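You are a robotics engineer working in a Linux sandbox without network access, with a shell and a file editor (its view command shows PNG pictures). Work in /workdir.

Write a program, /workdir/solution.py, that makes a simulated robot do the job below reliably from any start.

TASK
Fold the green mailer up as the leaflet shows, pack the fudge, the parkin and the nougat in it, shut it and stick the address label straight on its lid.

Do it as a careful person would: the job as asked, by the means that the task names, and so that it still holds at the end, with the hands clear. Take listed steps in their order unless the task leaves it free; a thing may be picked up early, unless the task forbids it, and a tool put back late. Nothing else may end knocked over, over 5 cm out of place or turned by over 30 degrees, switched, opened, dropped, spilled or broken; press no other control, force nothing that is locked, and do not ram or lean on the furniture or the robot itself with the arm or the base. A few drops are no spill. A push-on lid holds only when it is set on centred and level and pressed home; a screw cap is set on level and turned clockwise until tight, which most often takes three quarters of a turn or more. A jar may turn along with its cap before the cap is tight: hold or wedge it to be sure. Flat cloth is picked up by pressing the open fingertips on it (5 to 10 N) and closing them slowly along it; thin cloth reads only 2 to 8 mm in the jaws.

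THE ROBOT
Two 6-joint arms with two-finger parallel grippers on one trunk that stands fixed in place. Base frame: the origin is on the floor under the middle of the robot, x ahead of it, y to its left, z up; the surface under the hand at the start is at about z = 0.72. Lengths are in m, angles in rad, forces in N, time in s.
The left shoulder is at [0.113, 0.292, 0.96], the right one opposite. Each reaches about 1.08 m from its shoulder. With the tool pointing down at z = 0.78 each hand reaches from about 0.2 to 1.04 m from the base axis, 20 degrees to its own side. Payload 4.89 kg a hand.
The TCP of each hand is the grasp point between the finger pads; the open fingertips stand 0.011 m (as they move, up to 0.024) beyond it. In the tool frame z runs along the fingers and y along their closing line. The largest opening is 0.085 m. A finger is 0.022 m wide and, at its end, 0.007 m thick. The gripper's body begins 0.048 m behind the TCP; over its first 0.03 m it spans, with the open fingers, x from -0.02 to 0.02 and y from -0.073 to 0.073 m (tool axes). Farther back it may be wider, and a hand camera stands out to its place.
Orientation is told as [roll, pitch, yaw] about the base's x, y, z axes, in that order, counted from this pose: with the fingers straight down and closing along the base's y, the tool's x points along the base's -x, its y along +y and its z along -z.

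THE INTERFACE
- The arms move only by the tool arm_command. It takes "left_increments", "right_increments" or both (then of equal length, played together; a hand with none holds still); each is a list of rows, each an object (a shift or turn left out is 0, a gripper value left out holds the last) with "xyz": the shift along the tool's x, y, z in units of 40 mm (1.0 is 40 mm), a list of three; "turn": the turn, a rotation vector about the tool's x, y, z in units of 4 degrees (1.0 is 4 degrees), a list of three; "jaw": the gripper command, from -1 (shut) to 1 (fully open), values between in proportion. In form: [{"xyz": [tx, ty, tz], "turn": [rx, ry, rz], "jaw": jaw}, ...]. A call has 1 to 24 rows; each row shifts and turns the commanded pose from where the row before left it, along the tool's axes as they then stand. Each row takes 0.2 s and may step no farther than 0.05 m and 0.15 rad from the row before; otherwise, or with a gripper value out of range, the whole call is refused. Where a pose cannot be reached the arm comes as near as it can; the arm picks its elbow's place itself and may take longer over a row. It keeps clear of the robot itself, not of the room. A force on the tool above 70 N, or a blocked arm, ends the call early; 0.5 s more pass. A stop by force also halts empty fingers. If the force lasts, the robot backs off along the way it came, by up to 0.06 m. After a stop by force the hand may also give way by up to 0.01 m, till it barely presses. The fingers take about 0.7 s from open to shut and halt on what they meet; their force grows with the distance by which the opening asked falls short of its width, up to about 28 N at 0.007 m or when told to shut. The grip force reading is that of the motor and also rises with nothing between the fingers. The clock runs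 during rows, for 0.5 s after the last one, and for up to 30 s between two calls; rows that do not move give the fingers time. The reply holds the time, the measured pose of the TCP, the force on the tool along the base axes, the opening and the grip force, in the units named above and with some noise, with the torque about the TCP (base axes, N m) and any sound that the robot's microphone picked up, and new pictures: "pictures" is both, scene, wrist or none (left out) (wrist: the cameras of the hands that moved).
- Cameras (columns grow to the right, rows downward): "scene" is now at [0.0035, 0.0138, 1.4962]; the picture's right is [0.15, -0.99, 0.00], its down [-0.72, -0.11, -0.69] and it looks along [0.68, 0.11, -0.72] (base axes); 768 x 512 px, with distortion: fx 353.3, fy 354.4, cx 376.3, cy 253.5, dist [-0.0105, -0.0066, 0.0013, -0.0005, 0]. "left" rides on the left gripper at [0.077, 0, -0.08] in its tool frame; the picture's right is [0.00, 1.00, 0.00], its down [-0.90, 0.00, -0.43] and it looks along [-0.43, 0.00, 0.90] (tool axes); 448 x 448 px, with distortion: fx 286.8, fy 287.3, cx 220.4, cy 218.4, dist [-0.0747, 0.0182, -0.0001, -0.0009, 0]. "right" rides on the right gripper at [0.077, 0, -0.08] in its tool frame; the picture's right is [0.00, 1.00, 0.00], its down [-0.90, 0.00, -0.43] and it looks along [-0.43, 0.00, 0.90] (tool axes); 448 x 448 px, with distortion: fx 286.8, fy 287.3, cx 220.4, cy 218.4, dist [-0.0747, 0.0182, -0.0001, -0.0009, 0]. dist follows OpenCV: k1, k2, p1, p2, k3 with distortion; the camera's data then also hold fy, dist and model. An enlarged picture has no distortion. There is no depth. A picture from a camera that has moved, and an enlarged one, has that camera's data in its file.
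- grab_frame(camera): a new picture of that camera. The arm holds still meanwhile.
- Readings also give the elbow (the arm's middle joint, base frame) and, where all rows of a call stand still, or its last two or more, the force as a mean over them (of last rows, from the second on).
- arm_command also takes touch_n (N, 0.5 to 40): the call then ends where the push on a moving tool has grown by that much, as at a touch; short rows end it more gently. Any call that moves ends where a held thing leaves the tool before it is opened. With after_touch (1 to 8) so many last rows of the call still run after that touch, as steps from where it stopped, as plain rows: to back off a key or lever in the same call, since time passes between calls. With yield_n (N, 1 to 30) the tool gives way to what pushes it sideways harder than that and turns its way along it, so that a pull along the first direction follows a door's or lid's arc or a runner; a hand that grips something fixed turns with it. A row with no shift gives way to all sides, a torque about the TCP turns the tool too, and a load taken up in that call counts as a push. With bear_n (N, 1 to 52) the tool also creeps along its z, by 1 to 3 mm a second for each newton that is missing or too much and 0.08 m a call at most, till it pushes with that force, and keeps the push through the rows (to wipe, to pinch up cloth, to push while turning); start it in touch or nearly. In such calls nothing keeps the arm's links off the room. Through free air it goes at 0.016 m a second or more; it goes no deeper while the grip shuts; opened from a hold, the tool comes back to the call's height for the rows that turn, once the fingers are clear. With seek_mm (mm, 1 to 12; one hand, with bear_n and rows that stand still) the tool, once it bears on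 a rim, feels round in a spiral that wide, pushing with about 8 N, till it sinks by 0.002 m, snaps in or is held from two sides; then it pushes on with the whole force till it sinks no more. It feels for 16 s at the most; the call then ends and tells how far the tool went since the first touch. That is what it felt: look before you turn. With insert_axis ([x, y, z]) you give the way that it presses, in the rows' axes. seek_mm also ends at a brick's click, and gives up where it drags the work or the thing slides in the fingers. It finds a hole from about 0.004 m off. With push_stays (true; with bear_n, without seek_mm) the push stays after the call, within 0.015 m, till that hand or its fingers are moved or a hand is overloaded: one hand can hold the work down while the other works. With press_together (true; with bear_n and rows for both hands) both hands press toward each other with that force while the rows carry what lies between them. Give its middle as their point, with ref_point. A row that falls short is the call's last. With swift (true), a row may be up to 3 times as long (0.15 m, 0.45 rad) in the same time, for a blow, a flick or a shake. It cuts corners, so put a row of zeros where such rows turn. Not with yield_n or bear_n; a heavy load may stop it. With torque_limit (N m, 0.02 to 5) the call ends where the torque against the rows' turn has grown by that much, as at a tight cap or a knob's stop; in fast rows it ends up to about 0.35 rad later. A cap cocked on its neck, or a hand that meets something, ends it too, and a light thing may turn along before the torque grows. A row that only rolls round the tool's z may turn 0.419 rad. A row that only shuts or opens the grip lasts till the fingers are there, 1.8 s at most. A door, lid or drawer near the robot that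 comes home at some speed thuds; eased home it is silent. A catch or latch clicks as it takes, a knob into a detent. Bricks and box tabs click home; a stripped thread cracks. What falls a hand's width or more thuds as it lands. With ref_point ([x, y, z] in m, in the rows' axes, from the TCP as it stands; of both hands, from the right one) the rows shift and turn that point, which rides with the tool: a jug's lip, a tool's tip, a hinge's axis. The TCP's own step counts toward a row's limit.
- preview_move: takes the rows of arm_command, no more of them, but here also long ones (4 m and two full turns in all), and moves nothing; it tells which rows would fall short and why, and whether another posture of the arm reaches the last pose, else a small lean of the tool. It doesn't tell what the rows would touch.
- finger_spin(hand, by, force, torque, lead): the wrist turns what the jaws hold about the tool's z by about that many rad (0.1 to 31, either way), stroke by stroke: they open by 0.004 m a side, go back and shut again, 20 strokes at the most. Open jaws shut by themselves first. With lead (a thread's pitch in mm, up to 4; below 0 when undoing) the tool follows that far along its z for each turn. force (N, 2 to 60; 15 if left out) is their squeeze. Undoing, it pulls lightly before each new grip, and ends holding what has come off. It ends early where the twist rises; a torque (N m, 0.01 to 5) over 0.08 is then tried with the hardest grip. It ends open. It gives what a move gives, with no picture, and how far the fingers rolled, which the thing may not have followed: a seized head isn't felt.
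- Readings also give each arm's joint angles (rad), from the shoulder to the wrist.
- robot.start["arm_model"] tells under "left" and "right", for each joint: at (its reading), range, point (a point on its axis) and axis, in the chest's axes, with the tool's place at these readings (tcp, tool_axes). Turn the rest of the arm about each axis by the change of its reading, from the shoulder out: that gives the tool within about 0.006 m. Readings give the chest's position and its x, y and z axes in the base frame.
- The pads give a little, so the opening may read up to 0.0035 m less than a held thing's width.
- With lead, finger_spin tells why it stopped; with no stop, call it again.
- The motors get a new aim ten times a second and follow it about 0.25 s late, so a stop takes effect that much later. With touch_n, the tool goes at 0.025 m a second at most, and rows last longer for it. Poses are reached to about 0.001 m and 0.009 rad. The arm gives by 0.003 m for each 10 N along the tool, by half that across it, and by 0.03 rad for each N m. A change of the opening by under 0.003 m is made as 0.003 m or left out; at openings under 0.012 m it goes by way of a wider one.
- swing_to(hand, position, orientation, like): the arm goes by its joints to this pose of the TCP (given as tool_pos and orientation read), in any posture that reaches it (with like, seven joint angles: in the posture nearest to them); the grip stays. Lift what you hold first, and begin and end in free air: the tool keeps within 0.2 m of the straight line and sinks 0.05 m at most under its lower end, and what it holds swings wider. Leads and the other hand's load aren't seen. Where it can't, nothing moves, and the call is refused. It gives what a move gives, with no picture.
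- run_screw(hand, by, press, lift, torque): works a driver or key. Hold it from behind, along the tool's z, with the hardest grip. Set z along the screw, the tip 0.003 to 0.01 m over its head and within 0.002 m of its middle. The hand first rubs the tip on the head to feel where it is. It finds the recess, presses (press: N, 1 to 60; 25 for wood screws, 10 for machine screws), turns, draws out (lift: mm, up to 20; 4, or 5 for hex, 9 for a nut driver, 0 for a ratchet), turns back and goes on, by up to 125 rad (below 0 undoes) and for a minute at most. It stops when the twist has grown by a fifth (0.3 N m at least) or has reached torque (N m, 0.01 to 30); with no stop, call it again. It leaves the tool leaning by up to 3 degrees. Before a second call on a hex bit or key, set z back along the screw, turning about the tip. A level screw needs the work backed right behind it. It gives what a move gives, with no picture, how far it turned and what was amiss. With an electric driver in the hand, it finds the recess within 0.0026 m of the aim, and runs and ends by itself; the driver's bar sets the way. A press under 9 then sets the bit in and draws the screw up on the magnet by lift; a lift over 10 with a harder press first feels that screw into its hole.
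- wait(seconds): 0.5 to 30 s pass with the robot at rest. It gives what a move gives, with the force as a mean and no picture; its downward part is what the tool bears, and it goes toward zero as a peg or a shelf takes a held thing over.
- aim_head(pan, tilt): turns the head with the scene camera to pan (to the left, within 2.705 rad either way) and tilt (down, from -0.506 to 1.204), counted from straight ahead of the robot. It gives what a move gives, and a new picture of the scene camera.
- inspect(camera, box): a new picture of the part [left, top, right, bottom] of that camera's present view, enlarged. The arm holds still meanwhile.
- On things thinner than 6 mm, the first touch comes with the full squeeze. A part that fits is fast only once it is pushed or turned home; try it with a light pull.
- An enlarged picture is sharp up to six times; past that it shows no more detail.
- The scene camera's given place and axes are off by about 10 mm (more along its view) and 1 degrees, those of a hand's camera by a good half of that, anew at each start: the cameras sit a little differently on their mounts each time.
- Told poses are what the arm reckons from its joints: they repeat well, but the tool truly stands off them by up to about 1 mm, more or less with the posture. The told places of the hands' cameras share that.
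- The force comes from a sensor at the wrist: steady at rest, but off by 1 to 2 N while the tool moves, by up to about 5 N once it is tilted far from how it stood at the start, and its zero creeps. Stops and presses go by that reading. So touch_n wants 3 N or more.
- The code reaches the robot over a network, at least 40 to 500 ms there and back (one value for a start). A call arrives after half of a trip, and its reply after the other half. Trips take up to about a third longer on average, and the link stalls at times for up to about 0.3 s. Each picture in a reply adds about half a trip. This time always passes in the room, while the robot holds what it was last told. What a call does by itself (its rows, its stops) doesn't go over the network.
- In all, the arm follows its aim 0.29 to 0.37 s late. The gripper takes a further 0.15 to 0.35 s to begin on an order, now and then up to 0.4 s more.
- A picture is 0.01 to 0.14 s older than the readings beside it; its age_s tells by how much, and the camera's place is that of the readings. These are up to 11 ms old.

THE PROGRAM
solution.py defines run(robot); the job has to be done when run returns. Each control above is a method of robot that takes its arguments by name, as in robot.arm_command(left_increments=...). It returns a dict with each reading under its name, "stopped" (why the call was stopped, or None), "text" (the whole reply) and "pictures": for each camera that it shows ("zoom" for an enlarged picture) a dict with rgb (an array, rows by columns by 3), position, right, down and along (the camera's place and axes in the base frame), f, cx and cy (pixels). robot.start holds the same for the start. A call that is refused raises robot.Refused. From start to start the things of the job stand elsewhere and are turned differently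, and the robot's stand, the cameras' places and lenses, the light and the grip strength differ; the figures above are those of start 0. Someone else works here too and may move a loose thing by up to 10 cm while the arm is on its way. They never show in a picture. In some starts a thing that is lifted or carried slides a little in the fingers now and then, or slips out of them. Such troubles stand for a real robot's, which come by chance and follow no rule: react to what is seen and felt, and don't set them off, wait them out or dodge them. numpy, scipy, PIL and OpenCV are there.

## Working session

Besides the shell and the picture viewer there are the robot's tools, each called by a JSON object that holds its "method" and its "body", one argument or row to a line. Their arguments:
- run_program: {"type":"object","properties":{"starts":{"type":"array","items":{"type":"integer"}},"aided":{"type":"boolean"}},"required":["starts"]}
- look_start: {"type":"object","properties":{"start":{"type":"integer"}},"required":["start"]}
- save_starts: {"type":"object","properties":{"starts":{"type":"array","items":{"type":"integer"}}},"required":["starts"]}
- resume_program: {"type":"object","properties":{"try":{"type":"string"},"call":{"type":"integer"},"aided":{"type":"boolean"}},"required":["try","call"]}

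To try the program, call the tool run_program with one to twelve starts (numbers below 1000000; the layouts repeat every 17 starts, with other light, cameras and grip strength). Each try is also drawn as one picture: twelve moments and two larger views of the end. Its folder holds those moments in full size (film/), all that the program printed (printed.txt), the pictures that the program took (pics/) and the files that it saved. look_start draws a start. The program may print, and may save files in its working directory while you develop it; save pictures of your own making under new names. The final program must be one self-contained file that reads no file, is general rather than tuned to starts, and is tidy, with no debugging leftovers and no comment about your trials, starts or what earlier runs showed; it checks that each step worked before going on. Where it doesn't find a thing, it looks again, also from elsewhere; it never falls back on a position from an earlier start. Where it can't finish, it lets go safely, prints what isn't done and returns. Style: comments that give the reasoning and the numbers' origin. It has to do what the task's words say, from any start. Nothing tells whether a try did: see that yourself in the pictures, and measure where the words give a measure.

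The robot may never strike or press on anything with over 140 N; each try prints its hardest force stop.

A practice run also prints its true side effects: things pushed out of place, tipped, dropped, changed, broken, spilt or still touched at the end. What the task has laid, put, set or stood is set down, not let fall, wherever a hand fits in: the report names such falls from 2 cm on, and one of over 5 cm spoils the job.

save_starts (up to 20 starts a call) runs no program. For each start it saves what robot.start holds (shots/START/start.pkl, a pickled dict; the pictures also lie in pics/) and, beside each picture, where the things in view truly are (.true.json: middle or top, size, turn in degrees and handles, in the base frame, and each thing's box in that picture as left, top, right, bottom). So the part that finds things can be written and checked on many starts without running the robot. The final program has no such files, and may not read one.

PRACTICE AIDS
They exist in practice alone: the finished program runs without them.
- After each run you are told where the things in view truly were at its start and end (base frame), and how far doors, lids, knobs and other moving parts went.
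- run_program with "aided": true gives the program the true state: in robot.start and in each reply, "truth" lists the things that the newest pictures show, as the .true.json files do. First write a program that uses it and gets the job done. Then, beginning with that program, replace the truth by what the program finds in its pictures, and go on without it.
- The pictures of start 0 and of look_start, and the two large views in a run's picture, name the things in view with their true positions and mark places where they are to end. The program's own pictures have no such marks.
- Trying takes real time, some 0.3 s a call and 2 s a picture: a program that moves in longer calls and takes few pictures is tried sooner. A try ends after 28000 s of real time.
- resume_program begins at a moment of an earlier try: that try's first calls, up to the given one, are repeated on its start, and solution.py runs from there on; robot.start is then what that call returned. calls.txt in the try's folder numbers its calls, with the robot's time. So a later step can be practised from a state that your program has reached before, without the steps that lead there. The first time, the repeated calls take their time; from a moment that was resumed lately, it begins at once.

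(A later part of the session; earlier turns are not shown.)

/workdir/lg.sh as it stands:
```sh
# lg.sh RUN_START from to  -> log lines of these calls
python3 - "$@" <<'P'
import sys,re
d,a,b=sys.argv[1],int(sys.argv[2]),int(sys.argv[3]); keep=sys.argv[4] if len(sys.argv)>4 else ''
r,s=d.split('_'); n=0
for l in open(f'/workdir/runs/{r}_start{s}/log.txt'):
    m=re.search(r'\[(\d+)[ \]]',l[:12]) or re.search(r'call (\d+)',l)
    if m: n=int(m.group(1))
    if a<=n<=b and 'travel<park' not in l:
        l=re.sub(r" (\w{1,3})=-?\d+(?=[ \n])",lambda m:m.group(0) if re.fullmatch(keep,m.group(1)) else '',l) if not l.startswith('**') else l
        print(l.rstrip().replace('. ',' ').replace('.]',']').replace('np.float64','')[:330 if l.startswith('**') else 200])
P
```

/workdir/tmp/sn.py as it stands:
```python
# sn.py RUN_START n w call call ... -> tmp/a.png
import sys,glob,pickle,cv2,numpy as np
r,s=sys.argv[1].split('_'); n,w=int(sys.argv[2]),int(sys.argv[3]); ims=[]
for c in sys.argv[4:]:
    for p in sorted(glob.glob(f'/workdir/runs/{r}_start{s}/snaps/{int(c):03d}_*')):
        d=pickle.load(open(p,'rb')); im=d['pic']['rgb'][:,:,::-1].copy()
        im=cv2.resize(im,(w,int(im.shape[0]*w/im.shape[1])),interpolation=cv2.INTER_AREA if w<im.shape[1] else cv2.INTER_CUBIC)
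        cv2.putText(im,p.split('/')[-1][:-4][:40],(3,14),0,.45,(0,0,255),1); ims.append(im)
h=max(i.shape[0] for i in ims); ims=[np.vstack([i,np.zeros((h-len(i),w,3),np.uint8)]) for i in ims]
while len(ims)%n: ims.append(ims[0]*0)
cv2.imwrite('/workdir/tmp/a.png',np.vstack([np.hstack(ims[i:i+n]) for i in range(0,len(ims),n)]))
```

```bash
cd /workdir; for s in 17 18 30 27; do echo == $s; grep -n -B4 -A2 'click' runs/051_start$s/log.txt | grep -v '^--' | sed -E 's/^[0-9]+[-:]//; s/ (l|r)(f|b)e=[0-9]+//g; s/insist<fold_side<side_wall//' | cut -c1-170; done; sh lg.sh 051_27 205 298 'r..|fw|bw' | grep -E 'o=(9|8|10)\.[0-9] ' | sed -E 's/insist<fold_side<side_wall//; s/ (l|r)(f|b)e=[0-9]+//g' | cut -c1-170
```

```text
== 17
[157 408s]  |r [ 89.2 -19.9 16. ] e=[-0.3 -0.1 0.3] F=[-1. -0.3 0.6] o=32.6 fw=90 riw=69 row=89 rwt=92 box=[-3. 2. 1.],-0.5,0
[158 409s]  |r [ 92.7 -20.3 14.8] e=[-1.7 -0.4 2.1] F=[-3.4 -2.9 7.6] o=23.0 fw=90 riw=83 row=89 rwt=84 box=[-1. 1. 1.],-0.5,0
[159 411s]  |r [ 99.2 -20.6 14.5] e=[-0.3 -0.7 1.1] F=[-1.6 0.1 3.9] o=9.3 fw=91 riw=110 row=90 rwt=70 box=[-1. 1. 1.],-0.5,0
[160 412s]  |r [ 99.3 -20.7 14.2] e=[-0.2 -0.8 10.8] F=[ 3.5 -8.4 29.8] o=9.3 fw=91 riw=108 row=90 rwt=72 box=[-1. 1. 1.],-0.5,0
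   [161]> heard: click, click
[161 414s]  |r [ 99.3 -20.8 13.1] e=[-0.2 -0.9 12.7] F=[ 3.9 -9.6 35.8] o=9.3 fw=91 riw=99 row=90 rwt=81 box=[-1. 1. 1.],-0.5,0
[162 415s]  |r [ 99.3 -20.1 11.2] e=[-0.2 -0.3 13.8] F=[ 3.7 -8. 36.7] o=9.3 fw=91 riw=98 row=90 rwt=83 box=[-1. 1. 1.],-0.5,0
[196 487s]  |l [-82.8 -19.9 23. ] e=[-0.7 0.2 0.8] F=[-1.2 0.5 3. ] o=45.1 liw=44 low=90 lwt=100 riw=97 row=90 rwt=83 box=[-2. 0. 1.],0.3,0
[197 489s]  |l [-90.3 -19.8 16.1] e=[-1.1 0.2 0.5] F=[-4.6 0.1 2.8] o=30.7 liw=60 low=90 lwt=99 riw=97 row=90 rwt=83 box=[-2. 0. 1.],0.3,0
[198 491s]  |l [-93.4 -19.7 15.9] e=[0.8 0.3 3.1] F=[ 1.8 -2.5 7.9] o=25.0 liw=76 low=89 lwt=89 riw=97 row=90 rwt=83 box=[-2. 0. 1.],0.3,0
[199 493s]  |l [-100.8 -19.7 15.8] e=[-1.4 0.3 2.4] F=[-5.9 -0. 8.7] o=9.3 liw=109 low=90 lwt=72 riw=97 row=90 rwt=83 box=[-2. 0. 1.],0.3,0
   [200]> heard: click, click
[200 495s]  |l [-100.9 -19.2 13.1] e=[-1.3 0.8 9.7] F=[-5.7 -4.5 27.3] o=9.3 liw=100 low=90 lwt=81 riw=97 row=90 rwt=83 box=[-2. 0. 1.],0.3,0
[201 496s]  |l [-100.8 -19.1 10.7] e=[-1.3 0.9 10.3] F=[-5.5 -4.5 27.1] o=9.3 liw=99 low=90 lwt=82 riw=97 row=90 rwt=83 box=[-2. 0. 1.],0.3,0
== 18
[164 403s]  |r [ 93.3 -20. 14.4] e=[-1.1 -0. 1.6] F=[-2.2 -0.1 4.7] o=24.5 fw=88 riw=81 row=90 rwt=86 box=[0. 2. 1.],-0.1,0
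[165 405s]  |r [ 99.5 -20.6 14.6] e=[ 0.1 -0.5 1.2] F=[-0.8 0.3 2.3] o=9.1 fw=88 riw=110 row=90 rwt=70 box=[-1. 1. 2.],-0.1,0
[166 407s]  |r [ 99.5 -20.5 14.2] e=[ 0.1 -0.5 10.8] F=[ 2.6 -5.4 28.7] o=9.1 fw=88 riw=107 row=90 rwt=73 box=[-1. 1. 2.],-0.1,0
[167 408s]  |r [ 99.4 -20.1 12. ] e=[-0. -0.1 11.6] F=[ 2.7 -5.3 31.9] o=9.1 fw=88 riw=100 row=90 rwt=80 box=[-1. 1. 2.],-0.1,0
   [168]> heard: click, click
[168 409s]  |r [ 99.5 -19.5 8.4] e=[ 0.1 0.5 11. ] F=[ 3. -4.6 31.9] o=9.1 fw=88 riw=99 row=90 rwt=81 box=[-1. 1. 2.],-0.1,0
[169 410s]  |r [ 99.6 -20. 8.4] e=[ 0.2 -0. 1. ] F=[-0.7 2.1 2.9] o=9.1 fw=88 riw=99 row=90 rwt=82 box=[-1. 1. 2.],-0.1,0
[204 480s]  STOP |l [-88.4 -19.8 18.3] e=[0. 0. 0.] F=[ 1.5 -0.2 0.6] o=46.1 liw=50 low=90 lwt=100 riw=98 row=90 rwt=82 box=[-1. -0. 1.],-0.3,0
[205 481s]  |l [-90.3 -20. 16.3] e=[-1. -0. 0.6] F=[-4.2 -0.2 1.3] o=32.4 liw=59 low=90 lwt=100 riw=98 row=90 rwt=82 box=[-1. -0. 1.],-0.3,0
[206 482s]  |l [-93.4 -19.9 15.9] e=[0.8 0. 3. ] F=[3.2 0.2 7.5] o=25.9 liw=72 low=90 lwt=92 riw=98 row=90 rwt=82 box=[-1. -0. 1.],-0.3,0
[207 484s]  |l [-101. -20. 16.4] e=[-1.7 -0. 3. ] F=[-5.1 1. 6.5] o=10.3 liw=110 low=90 lwt=69 riw=98 row=90 rwt=82 box=[-1. -0. 1.],-0.3,0
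   [208]> heard: click, click
[208 485s]  |l [-101.5 -20. 14.4] e=[-2. 0.1 11. ] F=[-8. -4.9 28.8] o=9.1 liw=100 low=90 lwt=81 riw=98 row=90 rwt=82 box=[-1. -0. 1.],-0.3,0
[209 486s]  |l [-101.3 -19.4 11.8] e=[-1.8 0.7 11.4] F=[-8.3 -3.8 28.5] o=9.1 liw=99 low=90 lwt=81 riw=98 row=90 rwt=82 box=[-1. -0. 1.],-0.3,0
== 30
[157 415s]  |r [ 81.7 -21.4 22.9] e=[-0.5 -1.4 0.6] F=[-1.3 -0. 1.7] o=45.6 fw=85 riw=56 row=90 rwt=90 box=[-3. 0. 1.],0.0,0
[158 417s]  |r [ 88.5 -21.3 16.1] e=[-0.7 -1.3 0.7] F=[-1.4 0.1 1.1] o=29.2 fw=85 riw=70 row=90 rwt=92 box=[-2. 0. 1.],0.0,0
[159 418s]  |r [ 92.5 -21. 15.4] e=[-1.8 -1. 2.7] F=[-4.6 -1. 8.3] o=23.6 fw=85 riw=79 row=89 rwt=87 box=[-0. 0. 1.],0.0,0
[160 419s]  |r [ 98.6 -21.3 15.1] e=[-0.8 -1.3 1.7] F=[-3.1 -0.7 6.7] o=9.2 fw=85 riw=110 row=90 rwt=70 box=[-1. -1. 1.],0.0,0
   [161]> heard: click, click
[161 421s]  |r [ 98.7 -21.3 13.6] e=[-0.7 -1.4 10.2] F=[ 2. -5.3 27.6] o=9.2 fw=86 riw=99 row=90 rwt=81 box=[-1. -1. 2.],0.0,0
[162 422s]  |r [ 98.6 -20.7 11. ] e=[-0.9 -0.8 10.6] F=[ 2.3 -5.6 27.8] o=9.2 fw=87 riw=98 row=90 rwt=82 box=[-1. -1. 2.],0.0,0
[198 495s]  STOP |l [-88.3 -20. 17.8] e=[0. 0. 0.] F=[1.8 0.1 1.9] o=45.6 liw=51 low=90 lwt=100 riw=97 row=90 rwt=83 box=[-1. 2. 1.],0.1,0
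[199 496s]  |l [-89.9 -20.1 15.5] e=[-0.7 -0. -0.2] F=[-1.6 2.1 0.5] o=32.0 liw=59 low=90 lwt=100 riw=97 row=90 rwt=83 box=[-1. 2. 1.],0.1,0
[200 498s]  |l [-93. -19.9 15.3] e=[1.3 0.2 2.4] F=[ 4.5 -0.1 7.3] o=25.6 liw=74 low=89 lwt=91 riw=97 row=90 rwt=83 box=[-1. 2. 1.],0.1,0
[201 500s]  |l [-100.8 -20.1 15.6] e=[-1.4 -0. 2.2] F=[-5.9 -0.1 8.5] o=9.6 liw=108 low=90 lwt=72 riw=97 row=90 rwt=83 box=[-1. 2. 1.],0.1,0
   [202]> heard: click, click
[202 502s]  |l [-100.9 -19.4 11.7] e=[-1.5 0.6 8.3] F=[-5.2 -3.3 22.3] o=9.2 liw=99 low=90 lwt=81 riw=97 row=90 rwt=83 box=[-1. 2. 1.],0.1,0
[203 504s]  |l [-100.9 -19.4 11.6] e=[-1.4 0.6 11.2] F=[-6.1 -6.1 32.1] o=9.2 liw=99 low=90 lwt=81 riw=97 row=90 rwt=83 box=[-1. 2. 1.],0.1,0
== 27
[283 668s]  |r [ 93.9 -20.5 12.9] e=[-0.6 -0.4 0.3] F=[-0.5 0.7 -0.6] o=20.8 fw=91 riw=102 row=90 rwt=77 box=[-4. 8. 1.],-1.5,0
[284 670s]  |r [ 99.3 -20.7 13.4] e=[-0.1 -0.6 0. ] F=[-0.7 0.7 -0.2] o=9.2 fw=91 riw=103 row=90 rwt=77 box=[0. 6. 2.],-0.5,0
[285 671s]  |r [ 99.2 -20.8 12.5] e=[-0.2 -0.7 9.1] F=[ 2.5 -5. 23.5] o=9.2 fw=91 riw=103 row=90 rwt=77 box=[-1. 7. 2.],-0.5,0
[286 673s]  |r [ 99.1 -20.7 12.4] e=[-0.2 -0.6 12. ] F=[ 4. -6.6 31.3] o=9.2 fw=91 riw=102 row=90 rwt=78 box=[-1. 7. 2.],-0.5,0
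   [287]> heard: click, click
[287 674s]  |r [ 99.1 -20.5 10. ] e=[-0.3 -0.5 12.6] F=[ 3.6 -6.6 32.9] o=9.2 fw=91 riw=100 row=90 rwt=80 box=[-1. 7. 2.],-0.5,0
[288 675s]  |r [ 99.1 -20.4 9.9] e=[-0.3 -0.4 2.5] F=[ 0.6 -1.3 8.3] o=9.2 fw=91 riw=100 row=90 rwt=80 box=[-1. 7. 1.],-0.5,0
[323 750s]  |l [-81.9 -19.6 23.4] e=[0.2 0.3 1. ] F=[2.6 1. 0.7] o=46.0 liw=46 low=89 lwt=98 riw=100 row=90 rwt=79 box=[1. 3. 1.],0.6,0
[324 751s]  |l [-89.4 -20.3 17.3] e=[-0.1 -0.3 1.7] F=[-1.3 0.6 3.4] o=31.6 liw=61 low=90 lwt=98 riw=100 row=90 rwt=79 box=[1. 3. 1.],0.6,0
[325 753s]  |l [-92.4 -19.9 14.8] e=[1.9 0.1 2. ] F=[ 8.1 -0.5 4. ] o=24.0 liw=79 low=89 lwt=87 riw=100 row=90 rwt=79 box=[1. 3. 1.],0.6,0
[326 755s]  |l [-99.5 -19.5 15.5] e=[-0.2 0.5 2.1] F=[ 1.4 -0.4 4.3] o=9.2 liw=109 low=90 lwt=71 riw=100 row=90 rwt=79 box=[1. 3. 1.],0.6,0
   [327]> heard: click, click
[327 758s]  |l [-99.4 -19.1 11.2] e=[-0. 0.7 7.8] F=[-0.5 -3.2 18.2] o=9.2 liw=99 low=90 lwt=81 riw=100 row=90 rwt=79 box=[1. 3. 1.],0.6,0
[328 759s]  |l [-99.3 -19.1 11.1] e=[ 0.1 0.7 10.7] F=[-1.8 -5.7 28.7] o=9.2 liw=99 low=90 lwt=81 riw=100 row=90 rwt=79 box=[1. 3. 1.],0.6,0
[205 510s]  |r [ 99.8 -20 12.3] e=[ 0.3 -0.1 8.9] F=[ 2.4 -5.1 22.8] o=9.2 fw=91 riw=108 row=90 rwt=73 box=[-0 4 1],0.3,0
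[206 511s]  |r [ 99.8 -20 12.2] e=[ 0.3 -0.1 11.8] F=[ 3.5 -7 30.7] o=9.2 fw=91 riw=106 row=90 rwt=74 box=[-0 4 1],0.3,0
[207 512s]  |r [ 99.6 -19.4 10.4] e=[ 0.1 0.6 13 ] F=[ 3.8 -6.7 32.5] o=9.2 fw=91 riw=104 row=90 rwt=76 box=[-0 4 1],0.3,0
[208 514s]  |r [ 99.6 -19.5 10.3] e=[0.1 0.5 2.9] F=[ 1.1 -0.3 8.9] o=9.2 fw=91 riw=103 row=90 rwt=77 box=[-0 4 2],0.3,0
[244 588s]  |r [ 98.5 -20.2 13.6] e=[-0.9 -0.4 0.2] F=[-5 0.9 -0.3] o=9.2 fw=91 riw=105 row=90 rwt=75 box=[-1 8 2],-0.2,0
[245 590s]  |r [ 98.7 -19.6 12.7] e=[-0.7 0.2 9.3] F=[-0.5 -4.4 22.5] o=9.2 fw=91 riw=105 row=90 rwt=75 box=[-1 8 1],-0.2,0
[246 592s]  |r [ 98.7 -19.6 12.6] e=[-0.7 0.2 12.2] F=[ 0.3 -5.9 30.1] o=9.2 fw=91 riw=104 row=90 rwt=76 box=[-1 8 1],-0.2,0
[247 593s]  |r [ 98.7 -19.2 10.2] e=[-0.7 0.5 12.8] F=[ 1.2 -6.5 32.7] o=9.2 fw=91 riw=103 row=90 rwt=78 box=[-1 8 1],-0.2,0
[248 594s]  |r [ 98.7 -19.2 10.1] e=[-0.7 0.5 2.7] F=[-2.3 -1.1 7.7] o=9.2 fw=91 riw=102 row=90 rwt=78 box=[-1 8 1],-0.2,0
[284 670s]  |r [ 99.3 -20.7 13.4] e=[-0.1 -0.6 0 ] F=[-0.7 0.7 -0.2] o=9.2 fw=91 riw=103 row=90 rwt=77 box=[0 6 2],-0.5,0
[285 671s]  |r [ 99.2 -20.8 12.5] e=[-0.2 -0.7 9.1] F=[ 2.5 -5 23.5] o=9.2 fw=91 riw=103 row=90 rwt=77 box=[-1 7 2],-0.5,0
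[286 673s]  |r [ 99.1 -20.7 12.4] e=[-0.2 -0.6 12 ] F=[ 4 -6.6 31.3] o=9.2 fw=91 riw=102 row=90 rwt=78 box=[-1 7 2],-0.5,0
[287 674s]  |r [ 99.1 -20.5 10 ] e=[-0.3 -0.5 12.6] F=[ 3.6 -6.6 32.9] o=9.2 fw=91 riw=100 row=90 rwt=80 box=[-1 7 2],-0.5,0
[288 675s]  |r [ 99.1 -20.4 9.9] e=[-0.3 -0.4 2.5] F=[ 0.6 -1.3 8.3] o=9.2 fw=91 riw=100 row=90 rwt=80 box=[-1 7 1],-0.5,0
```

```bash
cd /workdir; sh lg.sh 051_30 342 440 'l|tf|.lw' | sed -E 's/insist<//; s/<stick_label//' | cut -c1-170 | grep -v 'feel<lay_label' | head -80
```

```text
===== 14 shutting the lid (call 342, 762s)
[343 766s] travel<onto_mailer<pin |l [-108.8 -25.3 116 ] e=[ 0.2 -0.4 0 ] F=[-0 1.3 2.3] o=0.0 llw=96 tf=50 box=[0 0 1],0.6,0
** [344] check: ('[481    7.3 720 ] -91.5', 'true-found [ 0  -0.3  1 ] 0.5 tilt 0')
[345 768s] come_down<onto_mailer<pin |l [-109 -25.2 85.7] e=[ 0 -0.3 -0.3] F=[0.8 1 3.2] o=0.0 llw=96 tf=50 box=[0 0 1],0.5,0
** [345] come_down:
[346 770s] feel<press<pin STOP |l [-109.2 -24.9 73.6] e=[-0.2 0 -0 ] F=[-0.4 2.2 3.8] o=0.0 llw=96 tf=50 box=[0 0 1],0.5,0
[347 772s] press<pin<pin_wall |l [-108.3 -24.9 72.7] e=[ 0.4 -0.1 8 ] F=[-0.4 -3.5 24.5] o=0.0 llw=96 tf=50 box=[0 0 1],0.5,0
[348 773s] hold_down<press<pin |l [-108.3 -24.8 72.7] e=[0.4 0 8 ] F=[-0.7 -3.4 24.7] o=0.0 llw=96 tf=50 box=[0 0 1],0.5,0
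** [349] check: ('[480.9   7.1 720 ] -91.5', 'true-found [ 0.1 -0.1  1 ] 0.5 tilt 0')
[350 777s] travel<shut_lid<lid |r [ 30.1 112.5 265.4] e=[ 0.1 -0.4 0.4] F=[-1.5 -4.5 -0.4] o=70.0 llw=96 tf=50 box=[0 0 1],0.5,0
[351 779s] shut_lid<lid |r [ 30.6 53.7 198 ] e=[ 0.5 -0.1 0.7] F=[-1.6 -4 -0.9] o=70.0 llw=96 rlw=97 tf=50 box=[0 0 1],0.5,0
[352 781s] shut_lid<lid |r [ 30.6 43.2 184.1] e=[0.6 0.1 1.3] F=[-1 -3.1 2.5] o=55.6 llw=96 l=5 rlw=97 tf=83 box=[0 0 1],0.5,0
[353 783s] shut_lid<lid |r [ 30.9 26.1 172.2] e=[0.9 0.3 2.1] F=[ 0.6 -1.9 4.8] o=50.4 llw=96 l=14 rlw=97 tf=104 box=[0 0 1],0.5,0
[354 785s] shut_lid<lid |r [ 30.5 10.4 160.6] e=[ 0.6 -1.3 4.1] F=[ 1.5 -5.6 9.3] o=45.6 llw=96 l=28 rlw=97 tf=114 box=[0 0 1],0.5,0
[355 787s] shut_lid<lid |r [ 30.6 -3.6 146.5] e=[ 0.7 -1.8 2.9] F=[ 1 -5.2 6.7] o=45.2 llw=96 l=42 rlw=97 tf=114 box=[0 0 1],0.5,0
[356 789s] shut_lid<lid |r [ 30.5 -12.6 133.7] e=[ 0.6 -1.8 2 ] F=[ 0.9 -5.6 6 ] o=45.2 llw=96 l=50 rlw=97 tf=114 box=[0 1 1],0.5,0
[357 790s] shut_lid<lid |r [ 30.4 -18.4 124.5] e=[ 0.5 -2 2.5] F=[ 1.1 -5.3 5.4] o=44.8 llw=96 l=56 rlw=97 tf=114 box=[0 2 1],0.5,0
[358 792s] shut_lid<lid |r [ 30.5 -23.5 113.8] e=[ 0.5 -1.9 1.9] F=[ 0 -4.7 4.5] o=44.8 llw=96 l=62 rlw=97 tf=114 box=[0 2 1],0.5,0
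[359 793s] shut_lid<lid |r [ 30.6 -26.6 108.8] e=[ 0.7 -1.5 1.5] F=[ 0.1 -2.2 4.4] o=56.0 llw=96 l=64 rlw=97 tf=109 box=[0 2 1],0.5,0
[360 795s] shut_lid<lid |r [ 30.2 -30.9 114.4] e=[ 0.1 -0.1 0.9] F=[ 0.6 -0.5 1.9] o=56.8 llw=96 l=56 rlw=97 tf=95 box=[0 2 1],0.5,0
[361 797s] shut_lid<lid |r [ 30.4 -34 119.7] e=[0.4 0 1 ] F=[-0.1 -1.3 2.3] o=56.0 llw=96 l=58 rlw=97 tf=71 box=[0 2 1],0.5,0
[362 798s] shut_lid<lid |r [ 30.7 -32.6 119.7] e=[ 0.7 -0.2 1.4] F=[-0.4 -1.4 1.6] o=50.4 llw=96 l=62 rlw=97 tf=68 box=[0 2 1],0.5,0
[363 801s] shut_lid<lid |r [ 30.1 -9.5 109.2] e=[0.2 0.2 0.5] F=[-0.4 -2.3 1.2] o=0.0 llw=95 l=67 rlw=97 tf=67 box=[-1 8 1],3.5,0
[364 802s] shut_lid<lid |r [ 30.4 -11.7 103.1] e=[0.5 0.1 0.6] F=[-0.4 -0.3 1.7] o=0.0 llw=95 l=71 rlw=97 tf=67 box=[-1 8 1],3.5,0
[365 804s] shut_lid<lid |r [ 30.2 -15.7 90.7] e=[ 0.2 -0.6 1 ] F=[ 0.8 -0.1 1.3] o=0.0 llw=95 l=80 rlw=97 tf=67 box=[-1 8 1],3.5,0
[367 814s] shut_lid<lid |r [ 30.2 -15.6 140.1] e=[ 0.3 -0.5 0.1] F=[ 0.8 -0.6 0 ] o=0.0 llw=95 l=54 rlw=97 tf=67 box=[-1 8 1],3.5,0
[368 816s] let_up<shut_lid |l [-109 -25.3 91.4] e=[ 0.1 -0.6 -1.3] F=[-0.1 2 2.1] o=0.0 llw=95 l=54 rlw=97 tf=67 box=[-1 8 1],3.5,0
** [370] see: (np.float32(0.78), (('[489    8.3 720 ] -88.2', 'true-found [-0  -0.3  1 ] 0.2 tilt 0'), {'f': 89, 'b': 89, 'l': 93, 'lfe': 90, 'lbe': 90, 'rfe': 90, 'rbe':
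===== 15 the label (call 371, 821s)
** [373] find_label: ('scene', ('[ 859  -233.8  795 ] -118.7', 'true-found [3  1.8 0 ] 0.7 tilt 0'))
[374 825s] travel<peel_label |r [240.9 270.2 190.1] e=[-0.2 0.3 1.1] F=[ 0.9 -2.8 4.9] o=84.8 l=50 rlw=97 tf=67 box=[ 0 -0 1],0.2,0
** [375] find_label: ('right', (None, None))
!! Missed: it is no longer there
!! peel_label: Missed it is no longer there
[376 826s] let_up<withdraw |l [-514 -70.7 322 ] e=[0.6 0.2 0.2] F=[0.5 1.9 1.1] o=0.0 llw=95 l=50 rlw=97 tf=67 box=[ 0 -0 1],0.2,0
[377 828s] let_up<withdraw |r [240.7 270.3 210.4] e=[-0.1 0.2 0.1] F=[ 1.3 -3 4.7] o=84.8 llw=95 l=50 rlw=97 tf=67 box=[ 0 -0 1],0.2,0
** [379] see: (np.float32(0.79), (('[488.9   8.3 720 ] -88.2', 'true-found [ 0.1 -0.3  1 ] 0.2 tilt 0'), {'f': 89, 'b': 89, 'l': 94, 'lfe': 90, 'lbe': 90, 'rfe': 90, 'rbe
** [381] find_label: ('scene', ('[ 859  -233.9  795 ] -118.7', 'true-found [3  1.9 0 ] 0.7 tilt 0'))
[382 835s] travel<peel_label |r [241.2 270 188.9] e=[-0.1 0 -0.1] F=[ 1.5 -2.8 5.1] o=85.2 llw=95 l=50 rlw=97 tf=67 box=[0 0 1],0.2,0
** [383] find_label: ('right', (None, None))
!! Missed: it is no longer there
!! peel_label: Missed it is no longer there
[384 837s] let_up<withdraw |l [-513.8 -72.6 320.1] e=[ 0.4 -0.2 0.2] F=[0 0.9 0.8] o=0.0 llw=95 l=50 rlw=97 tf=67 box=[0 0 1],0.2,0
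[385 838s] let_up<withdraw |r [241.2 270.4 209.1] e=[0.1 0.5 0.2] F=[ 0.8 -3 4.1] o=85.2 llw=95 l=50 rlw=97 tf=67 box=[0 0 1],0.2,0
** [387] see: (np.float32(0.8), (('[488.9   8.2 720 ] -88.2', 'true-found [ 0.1 -0.2  1 ] 0.2 tilt 0'), {'f': 89, 'b': 89, 'l': 94, 'lfe': 90, 'lbe': 90, 'rfe': 90, 'rbe'
** [389] find_label: ('scene', ('[ 859  -233.9  795 ] -118.7', 'true-found [3  1.9 0 ] 0.7 tilt 0'))
[390 846s] travel<peel_label |r [241.1 269.3 188.8] e=[-0.1 -0.6 -0.2] F=[ 1.1 -2.5 4.9] o=85.2 llw=95 l=50 rlw=97 tf=67 box=[0 0 1],0.2,0
** [391] find_label: ('right', ('[ 859  -231.3  795 ] -118.6', 'true-found [ 3  -0.7  0 ] 0.6 tilt 0'))
[392 848s] peel_label |r [250.1 287.8 106 ] e=[ 0.6 -0.3 0 ] F=[ 1.1 -2.9 4.5] o=50.4 llw=95 l=50 rlw=97 tf=67 box=[0 0 1],0.2,0
[393 850s] come_down<peel_label |r [266.7 317.7 84.6] e=[ 0.1 0.3 -0.1] F=[ 1 -2.8 4.9] o=50.4 l=50 rlw=97 tf=67 box=[0 0 1],0.2,0
** [393] come_down:
[394 852s] jaws<peel_label |r [268.4 320.7 84.4] e=[0.3 0.7 1.3] F=[ 3.3 -0.5 6.3] o=0.4 l=50 rlw=97 tf=67 box=[0 0 1],0.2,0
[395 854s] peel_label |r [268.1 319.9 97.4] e=[ 0.1 -0.1 0.4] F=[ 1.2 -2.8 4.4] o=0.4 l=50 rlw=97 tf=67 box=[0 0 1],0.2,0
[396 856s] peel_label |r [268.2 319.1 163.5] e=[ 0.2 -0.9 0.5] F=[ 1.4 -2.5 4.4] o=0.4 l=50 rlw=97 tf=67 box=[0 0 1],0.2,0
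** [396] peel_label: 180
[397 861s] lay_label |r [ 54.8 -29.4 163 ] e=[ 0.9 -1.4 0 ] F=[ 0.7 -1.4 2.4] o=0.4 llw=95 l=50 rlw=97 tf=67 box=[0 0 1],0.2,0
[398 865s] lay_label |r [ 54.4 -28.9 103.1] e=[ 0.4 -0.9 0.1] F=[ 0.5 -1.9 3.9] o=0.4 llw=95 l=80 rlw=97 tf=67 box=[-2 18 1],4.2,0
[400 867s] lay_label |r [ 54.3 -30.2 88.3] e=[ 0.3 -2.4 5 ] F=[ 1.9 -7 16.6] o=0.8 llw=95 l=87 rlw=97 tf=49 box=[-2 20 1],4.2,0
[401 871s] travel<lay_label |l [ 9.9 18 100 ] e=[ 0 -0.1 0 ] F=[-0.1 1.8 2.4] o=0.0 llw=95 l=87 rlw=97 tf=45 box=[-2 20 1],4.2,0
[402 872s] lay_label |l [ 9.9 18.1 84 ] e=[-0.1 0 -1 ] F=[0.6 1.2 2.7] o=0.0 llw=95 l=87 rlw=97 tf=45 box=[-2 20 1],4.2,0
[403 873s] feel<press<lay_label STOP |l [ 9.6 17.7 82 ] e=[-0.3 -0.4 -0 ] F=[0.7 2.3 3.8] o=0.0 llw=95 l=87 rlw=97 tf=44 box=[-2 20 1],4.2,0
[404 874s] press<lay_label |l [ 9.7 17.7 81.9] e=[-0.3 -0.4 2.9] F=[-0.1 0.9 10.1] o=0.0 llw=95 l=87 rlw=97 tf=45 box=[-2 20 1],4.2,0
[405 875s] hold_down<press<lay_label |l [ 9.7 17.8 81.9] e=[-0.3 -0.3 2.9] F=[ 0.1 0.8 10 ] o=0.0 llw=95 l=87 rlw=97 tf=45 box=[-2 20 1],4.2,0
[406 876s] jaws<lay_label |r [ 54.6 -29.6 87.7] e=[ 0 0 -0.4] F=[ 0.8 -0.3 4.3] o=12.0 llw=95 l=87 rlw=97 tf=45 box=[-2 20 1],4.2,0
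[407 879s] lay_label |r [ 53.9 -62 103.8] e=[ 0 -0.2 -0.3] F=[ 1.2 -1.3 2.5] o=12.0 llw=95 l=87 rlw=97 tf=45 box=[-2 20 1],4.2,0
[408 880s] let_up<lay_label |l [ 9.7 17.9 101.6] e=[-0.3 -0.2 -0.3] F=[-0 2.7 3.1] o=0.0 llw=95 l=72 rlw=97 tf=54 box=[-2 20 1],4.2,0
[410 888s] lay_label |l [-15 30.8 81.4] e=[-0.1 -0.1 0.4] F=[1 0.9 3.3] o=0.0 llw=95 l=84 rlw=97 tf=55 box=[-2 20 1],4.2,0
[412 890s] lay_label |l [-14.8 31.1 83.5] e=[0.1 0.1 0.5] F=[0.9 2.4 2.3] o=0.0 llw=95 l=82 rlw=97 tf=54 box=[-2 20 1],4.2,0
[413 891s] lay_label |l [-15.4 0.6 81.6] e=[-0.6 0.6 0.6] F=[1.1 2.3 2.5] o=0.0 llw=95 l=86 rlw=97 tf=55 box=[-2 20 1],4.2,0
[415 894s] lay_label |l [-15.1 0.5 83.2] e=[-0.3 0.6 0.2] F=[1 2.3 1.9] o=0.0 llw=95 l=85 rlw=97 tf=54 box=[-2 20 1],4.2,0
[416 895s] lay_label |l [-15.3 -30.4 81.8] e=[-0.4 0.6 0.8] F=[0.4 2.7 2.2] o=0.0 llw=95 l=86 rlw=97 tf=54 box=[-2 19 1],4.2,0
[418 897s] lay_label |l [-15.4 -30.6 83.7] e=[-0.5 0.5 0.7] F=[0.4 1.7 1.5] o=0.0 llw=95 l=86 rlw=97 tf=54 box=[-2 19 1],4.2,0
[419 898s] lay_label |l [17.6 30.8 81.6] e=[-0.5 -0.1 0.6] F=[0.1 0.4 3.3] o=0.0 llw=95 l=84 rlw=97 tf=55 box=[-1 21 1],4.2,0
[421 901s] lay_label |l [17.5 30.9 83.2] e=[-0.6 -0.1 0.2] F=[-0.2 2.2 2 ] o=0.0 llw=95 l=83 rlw=97 tf=55 box=[-1 21 1],4.2,0
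[422 902s] lay_label |l [17.4 0.6 81.5] e=[-0.7 0.6 0.5] F=[1.1 2.4 2.1] o=0.0 llw=95 l=86 rlw=97 tf=55 box=[-1 21 1],4.2,0
[424 905s] lay_label |l [17.5 0.5 82.8] e=[-0.6 0.5 -0.2] F=[0.5 2.3 1.1] o=0.0 llw=95 l=85 rlw=97 tf=54 box=[-1 21 1],4.2,0
[425 906s] lay_label |l [ 17.5 -30.4 81.8] e=[-0.6 0.5 0.8] F=[0.8 3.3 2.8] o=0.0 llw=95 l=86 rlw=97 tf=54 box=[-1 21 1],4.2,0
[427 908s] lay_label |l [ 17.5 -30.4 83.8] e=[-0.6 0.6 0.8] F=[0.3 2.2 1.9] o=0.0 llw=95 l=86 rlw=97 tf=54 box=[-1 21 1],4.2,0
[428 910s] lay_label |l [51.2 30.4 81.4] e=[ 0.1 -0.4 0.4] F=[-0.4 0.3 2.5] o=0.0 llw=95 l=84 rlw=97 tf=55 box=[-1 21 1],4.2,0
[430 912s] lay_label |l [51.3 31 82.8] e=[ 0.2 0.1 -0.2] F=[0.5 2.1 1.5] o=0.0 llw=95 l=83 rlw=97 tf=55 box=[-1 21 1],4.2,0
```

```bash
cd /workdir; ls runs/051_start30/snaps | tail -14
```

```text
370_zoom-picture-see_scene.pkl
372_grab-overviews-find_label_scene.pkl
373_zoom-find_label-peel_label_scene.pkl
375_grab-peel_label-stick_label_right.pkl
379_zoom-picture-see_scene.pkl
380_grab-overviews-find_label_scene.pkl
381_zoom-find_label-peel_label_scene.pkl
383_grab-peel_label-stick_label_right.pkl
387_zoom-picture-see_scene.pkl
388_grab-overviews-find_label_scene.pkl
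389_zoom-find_label-peel_label_scene.pkl
391_grab-peel_label-stick_label_right.pkl
399_zoom-lay_label-stick_label_scene.pkl
438_zoom-picture-see_scene.pkl
```

```bash
cd /workdir; sh lg.sh 051_17 309 360 'l|tf|bw|fw' | sed -E 's/insist<//; s/<stick_label//' | cut -c1-150 | grep -v '^\*\*.*come_down';  sh lg.sh 051_30 323 342 'l|tf|bw|fw' | cut -c1-150 | tail -12; python3 tmp/sn.py 051_30 2 640 349 370 375 438
```

```text
===== 13 the tuck (call 309, 708s)
[310 712s] travel<onto_mailer<pin |l [-108.4 -24.7 116.7] e=[0.6 0.4 0.7] F=[0.7 0.5 0.1] o=0.0 bw=89 fw=90 box=[-1 1 1],-0.0,0
** [311] check: ('[481.4   5.5 720 ] -91.0', 'true-found [0.6 0.5 1 ] 0.0 tilt 0')
[312 714s] come_down<onto_mailer<pin |l [-108.7 -24.5 86.4] e=[0.1 0.7 0.4] F=[0.5 0.4 0.3] o=0.0 bw=89 fw=90 box=[-1 1 1],0.0,0
[313 717s] feel<press<pin STOP |l [-108.6 -24.7 74.2] e=[ 0.2 0.5 -0 ] F=[0.5 0.4 0.3] o=0.0 bw=89 fw=90 box=[-1 1 1],0.0,0
[314 718s] press<pin<pin_wall |l [-108 -24.7 73.5] e=[0.6 0.5 8.2] F=[-0.1 -5.5 21.8] o=0.0 bw=89 fw=90 box=[-1 1 1],0.0,0
[315 719s] hold_down<press<pin |l [-108 -24.6 73.5] e=[0.6 0.5 8.2] F=[ 0.1 -5.3 22 ] o=0.0 bw=89 fw=90 box=[-1 1 1],0.0,0
** [316] check: ('[481.4   5.3 720 ] -91.0', 'true-found [0.6 0.7 1 ] -0.0 tilt 0')
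[317 723s] travel<crease_tuck<tuck |r [ 29.7 71.7 312.1] e=[-0.3 -0.8 0.4] F=[ 0.7 -0.1 0 ] o=84.8 bw=89 fw=90 box=[-1 1 1],-0.0,0
[318 725s] crease_tuck<tuck |r [ 29.7 72.6 252.3] e=[-0.3 -0.3 0.6] F=[ 0.8 -0.3 0.2] o=84.8 fw=90 box=[-1 1 1],-0.0,0
[319 727s] jaws<crease_tuck<tuck |r [ 29.7 72.3 238.9] e=[-0.3 -0.6 0.4] F=[ 0.9 -1.2 -0.2] o=3.2 fw=90 l=-2 tf=3 box=[-1 1 2],-0.0,0
[320 731s] crease_tuck<tuck |r [ 30 31.4 202.9] e=[ 0.1 -1.9 1.7] F=[ 0.9 -0.1 -0.9] o=3.2 fw=90 tf=86 box=[-1 2 2],1.0,0
[322 740s] crease_tuck<tuck |r [ 30 41.1 225.1] e=[-0.2 -1.3 1.3] F=[ 1.5 0.3 -0.8] o=3.2 fw=90 tf=53 box=[-1 2 1],1.0,0
[323 742s] jaws<crease_tuck<tuck |r [ 29.6 38.9 227.6] e=[-0.5 -0.9 1.7] F=[ 0.4 0.4 -1.3] o=49.6 fw=90 tf=50 box=[-1 2 1],1.0,0
[324 743s] crease_tuck<tuck |r [ 29.9 -7.7 264.8] e=[-0.1 -1.2 0.6] F=[ 0.4 0.5 -1.5] o=49.6 bw=89 fw=90 tf=50 box=[-1 2 1],1.0,0
[325 744s] let_up<crease_tuck |l [-108.9 -25.4 93.3] e=[ 0.1 -0.3 -0.3] F=[ 1.3 -0.1 -0.6] o=0.0 fw=90 tf=50 box=[-1 2 1],1.0,0
** [327] see: (np.float32(0.69), (('[482.8   5.6 720 ] -90.7', 'true-found [0.2 0.4 1 ] 0.7 tilt 0'), {'f': 90, 'b': 83, 'l': 5, 'lfe': 90, 'lbe': 90,
===== 14 shutting the lid (call 328, 750s)
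[329 754s] travel<onto_mailer<pin |l [-108.5 -25 116.4] e=[0.6 0 0.4] F=[ 1.1 0.3 -0.4] o=0.0 bw=89 fw=90 tf=50 box=[-0 0 1],0.7,0
** [330] check: ('[482.9   5.7 720 ] -90.7', 'true-found [0.1 0.3 1 ] 0.7 tilt 0')
[331 756s] come_down<onto_mailer<pin |l [-108.7 -24.5 86.3] e=[0.2 0.7 0.3] F=[ 0.8 0.4 -0.5] o=0.0 bw=89 fw=90 tf=50 box=[-0 0 1],0.7,0
[332 759s] feel<press<pin STOP |l [-108.6 -24.3 74.2] e=[ 0.3 0.9 -0 ] F=[ 0.7 0.2 -0.2] o=0.0 bw=89 fw=90 tf=50 box=[-0 0 1],0.7,0
[333 760s] press<pin<pin_wall |l [-107.8 -24.4 73.6] e=[0.8 0.8 8.3] F=[ 0.4 -5.1 21.8] o=0.0 bw=89 fw=90 tf=50 box=[-0 0 1],0.7,0
[334 761s] hold_down<press<pin |l [-107.8 -24.3 73.6] e=[0.8 0.9 8.3] F=[ 0.3 -5.3 21.4] o=0.0 bw=89 fw=90 tf=50 box=[-0 0 1],0.7,0
** [335] check: ('[483    5.4 720 ] -90.7', 'true-found [0  0.6 1 ] 0.7 tilt 0')
   [336]> right hand out of reach, approached as far as the arm can: row 15 (row 15: joint 3 at its end (1 is at the shoulder); short by 0.019 m and 0
[336 766s] travel<shut_lid<lid STOP |r [ 46.7 113.9 264.4] e=[0 0 0] F=[0.8 0 0.8] o=69.4 bw=89 fw=90 tf=50 box=[-1 0 1],0.7,0
[337 767s] shut_lid<lid |r [ 30.3 59.8 198.9] e=[ 0.4 -0.3 -0.4] F=[0.4 0.4 0.8] o=69.4 fw=90 tf=50 box=[-1 0 1],0.7,0
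[338 769s] shut_lid<lid |r [ 30.2 45.8 191.2] e=[0.3 0 0.4] F=[0.2 0.4 1.8] o=60.2 fw=90 l=4 tf=58 box=[-1 0 1],0.7,0
[339 771s] shut_lid<lid |r [ 30.2 29.5 182.3] e=[0.2 0.2 1.5] F=[1.6 0 4.4] o=55.7 fw=90 l=11 tf=78 box=[-1 0 1],0.7,0
[340 774s] shut_lid<lid |r [ 30 12.5 168.9] e=[-0.1 -0.5 2.1] F=[ 1.6 -0.9 4.7] o=50.6 l=22 tf=98 box=[-1 0 1],0.7,0
[341 776s] shut_lid<lid |r [ 30 -1.2 154.4] e=[ 0.1 -1.4 2.5] F=[ 0.4 -1.9 4.1] o=44.8 l=32 tf=113 box=[-1 0 1],0.7,0
[342 778s] shut_lid<lid |r [ 29.7 -13.2 140.8] e=[-0.2 -0.9 2.7] F=[ 0.3 -1.7 2.8] o=44.8 l=41 tf=114 box=[-1 0 1],0.7,0
[343 780s] shut_lid<lid |r [ 30 -21.6 128 ] e=[ 0 -1.2 2.4] F=[ 0.1 -1.9 2 ] o=44.8 l=47 tf=114 box=[-1 0 1],0.7,0
[344 781s] shut_lid<lid |r [ 30.2 -27 117.4] e=[ 0.2 -1.8 1.8] F=[ 1 -1.7 2.1] o=44.8 l=52 tf=114 box=[-1 0 1],0.7,0
[345 782s] shut_lid<lid |r [ 30.2 -31 107.6] e=[ 0.2 -1.2 2.3] F=[ 0.9 -0.9 2.1] o=45.4 fw=90 l=58 tf=114 box=[-1 0 1],0.7,0
[346 784s] shut_lid<lid |r [ 30 -34.9 103.8] e=[ 0 -0.6 1.7] F=[0.5 0.4 3 ] o=57.3 fw=90 l=58 tf=106 box=[-1 0 1],0.7,0
[347 786s] shut_lid<lid |r [ 30.1 -39.9 109.3] e=[-0 -0.2 1.3] F=[0.7 1 1 ] o=56.3 fw=89 l=60 tf=87 box=[-1 0 1],0.7,0
[348 788s] shut_lid<lid |r [ 29.9 -42.5 114.3] e=[-0.1 0.1 1.3] F=[0.1 1.5 1 ] o=56.0 l=64 tf=67 box=[-1 0 1],0.7,0
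[349 789s] shut_lid<lid |r [ 29.9 -40.9 113.6] e=[-0 -0.3 1.2] F=[ 1 -0.2 2.3] o=49.9 l=68 tf=67 box=[-1 0 1],0.7,0
[350 792s] shut_lid<lid |r [ 29.8 -18.5 103.8] e=[-0.3 -0.8 1 ] F=[ 0 -0.5 2 ] o=0.0 l=70 tf=67 box=[-1 1 1],0.7,0
[351 793s] shut_lid<lid |r [ 29.6 -19.7 97.3] e=[-0.3 -0.4 0.9] F=[-0.8 0.1 2 ] o=0.0 l=75 tf=67 box=[-1 1 1],0.7,0
[352 795s] shut_lid<lid |r [ 29.7 -22.9 84.3] e=[-0.3 -1.2 0.9] F=[0.3 0.5 1.7] o=0.0 l=83 tf=67 box=[-1 1 1],0.7,0
[354 806s] shut_lid<lid |r [ 29.8 -22 140.4] e=[-0.1 -0.3 0.4] F=[ 0.4 -0.1 -0.5] o=0.0 l=53 tf=67 box=[-1 1 1],0.7,0
[355 807s] let_up<shut_lid |l [-108.3 -24.6 92.5] e=[ 1 0.5 -0.9] F=[ 1.6 0.1 -1 ] o=0.0 l=54 tf=67 box=[-1 1 1],0.7,0
** [359] see: (np.float32(0.76), (('[483.3   4.7 720 ] 89.4', 'true-found [0.7 1.3 1 ] 0.6 tilt 0'), {'f': 89, 'b': 89, 'l': 89, 'lfe': 90, 'lbe': 90,
===== 15 the label (call 360, 814s)
[329 731s] hold_down<press<pin |l [-108.2 -24.4 73.1] e=[0.5 0.5 8.4] F=[-0.2 -3.9 24.2] o=0.0 bw=89 fw=90 box=[ 0 -0 1],-0.1,0
** [330] check: ('[479.5   7  720 ] -91.9', 'true-found [-0.5 -0   1 ] -0.1 tilt 0')
[331 735s] travel<crease_tuck<tuck |r [ 29.5 71.3 311.1] e=[-0.5 -0.2 -0.9] F=[ 0.1 -0.9 0.4] o=85.2 bw=89 fw=90 box=[ 0 -1 1],-0.1,0
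[332 736s] crease_tuck<tuck |r [ 29.7 71.9 251.6] e=[-0.3 0.1 -0.4] F=[ 0.1 -1.3 0.5] o=85.2 fw=90 box=[ 0 -1 1],-0.1,0
[333 738s] jaws<crease_tuck<tuck |r [ 29.9 71.8 238.7] e=[-0.1 -0.1 0 ] F=[ 0.6 -1.7 1.1] o=3.2 fw=90 l=-2 tf=3 box=[ 0 -1 2],-0.1,0
[334 743s] crease_tuck<tuck |r [ 30.4 31.3 202.9] e=[ 0.5 -0.7 1.2] F=[-0.4 -4.3 4.8] o=3.2 fw=90 tf=87 box=[0 0 1],0.9,0
[336 751s] crease_tuck<tuck |r [ 30.5 40.1 224.9] e=[ 0.3 -1.1 0.8] F=[ 1.1 -2 4.3] o=3.2 fw=90 tf=53 box=[-0 1 1],0.9,0
[337 753s] jaws<crease_tuck<tuck |r [ 30.4 38.4 226.6] e=[ 0.3 -0.1 0.3] F=[ 0 -1.3 3.4] o=50.0 fw=90 tf=50 box=[-0 1 1],0.9,0
[338 755s] crease_tuck<tuck |r [ 29.1 -7.5 264.6] e=[-1 0.1 -0.1] F=[-0.1 -1.1 2.6] o=50.0 bw=89 fw=90 tf=50 box=[-0 1 1],0.9,0
[339 756s] insist<let_up<crease_tuck |l [-108.7 -24.6 92.7] e=[ 0.4 0.4 -0.1] F=[0.5 2.1 2.4] o=0.0 fw=90 tf=50 box=[-0 1 1],0.9,0
** [341] see: (np.float32(0.69), (('[481    7.2 720 ] -91.6', 'true-found [ 0  -0.2  1 ] 0.6 tilt 0'), {'f': 89, 'b': 79, 'l': 15, 'lfe': 90, 'lbe': 9
===== 14 shutting the lid (call 342, 762s)
```

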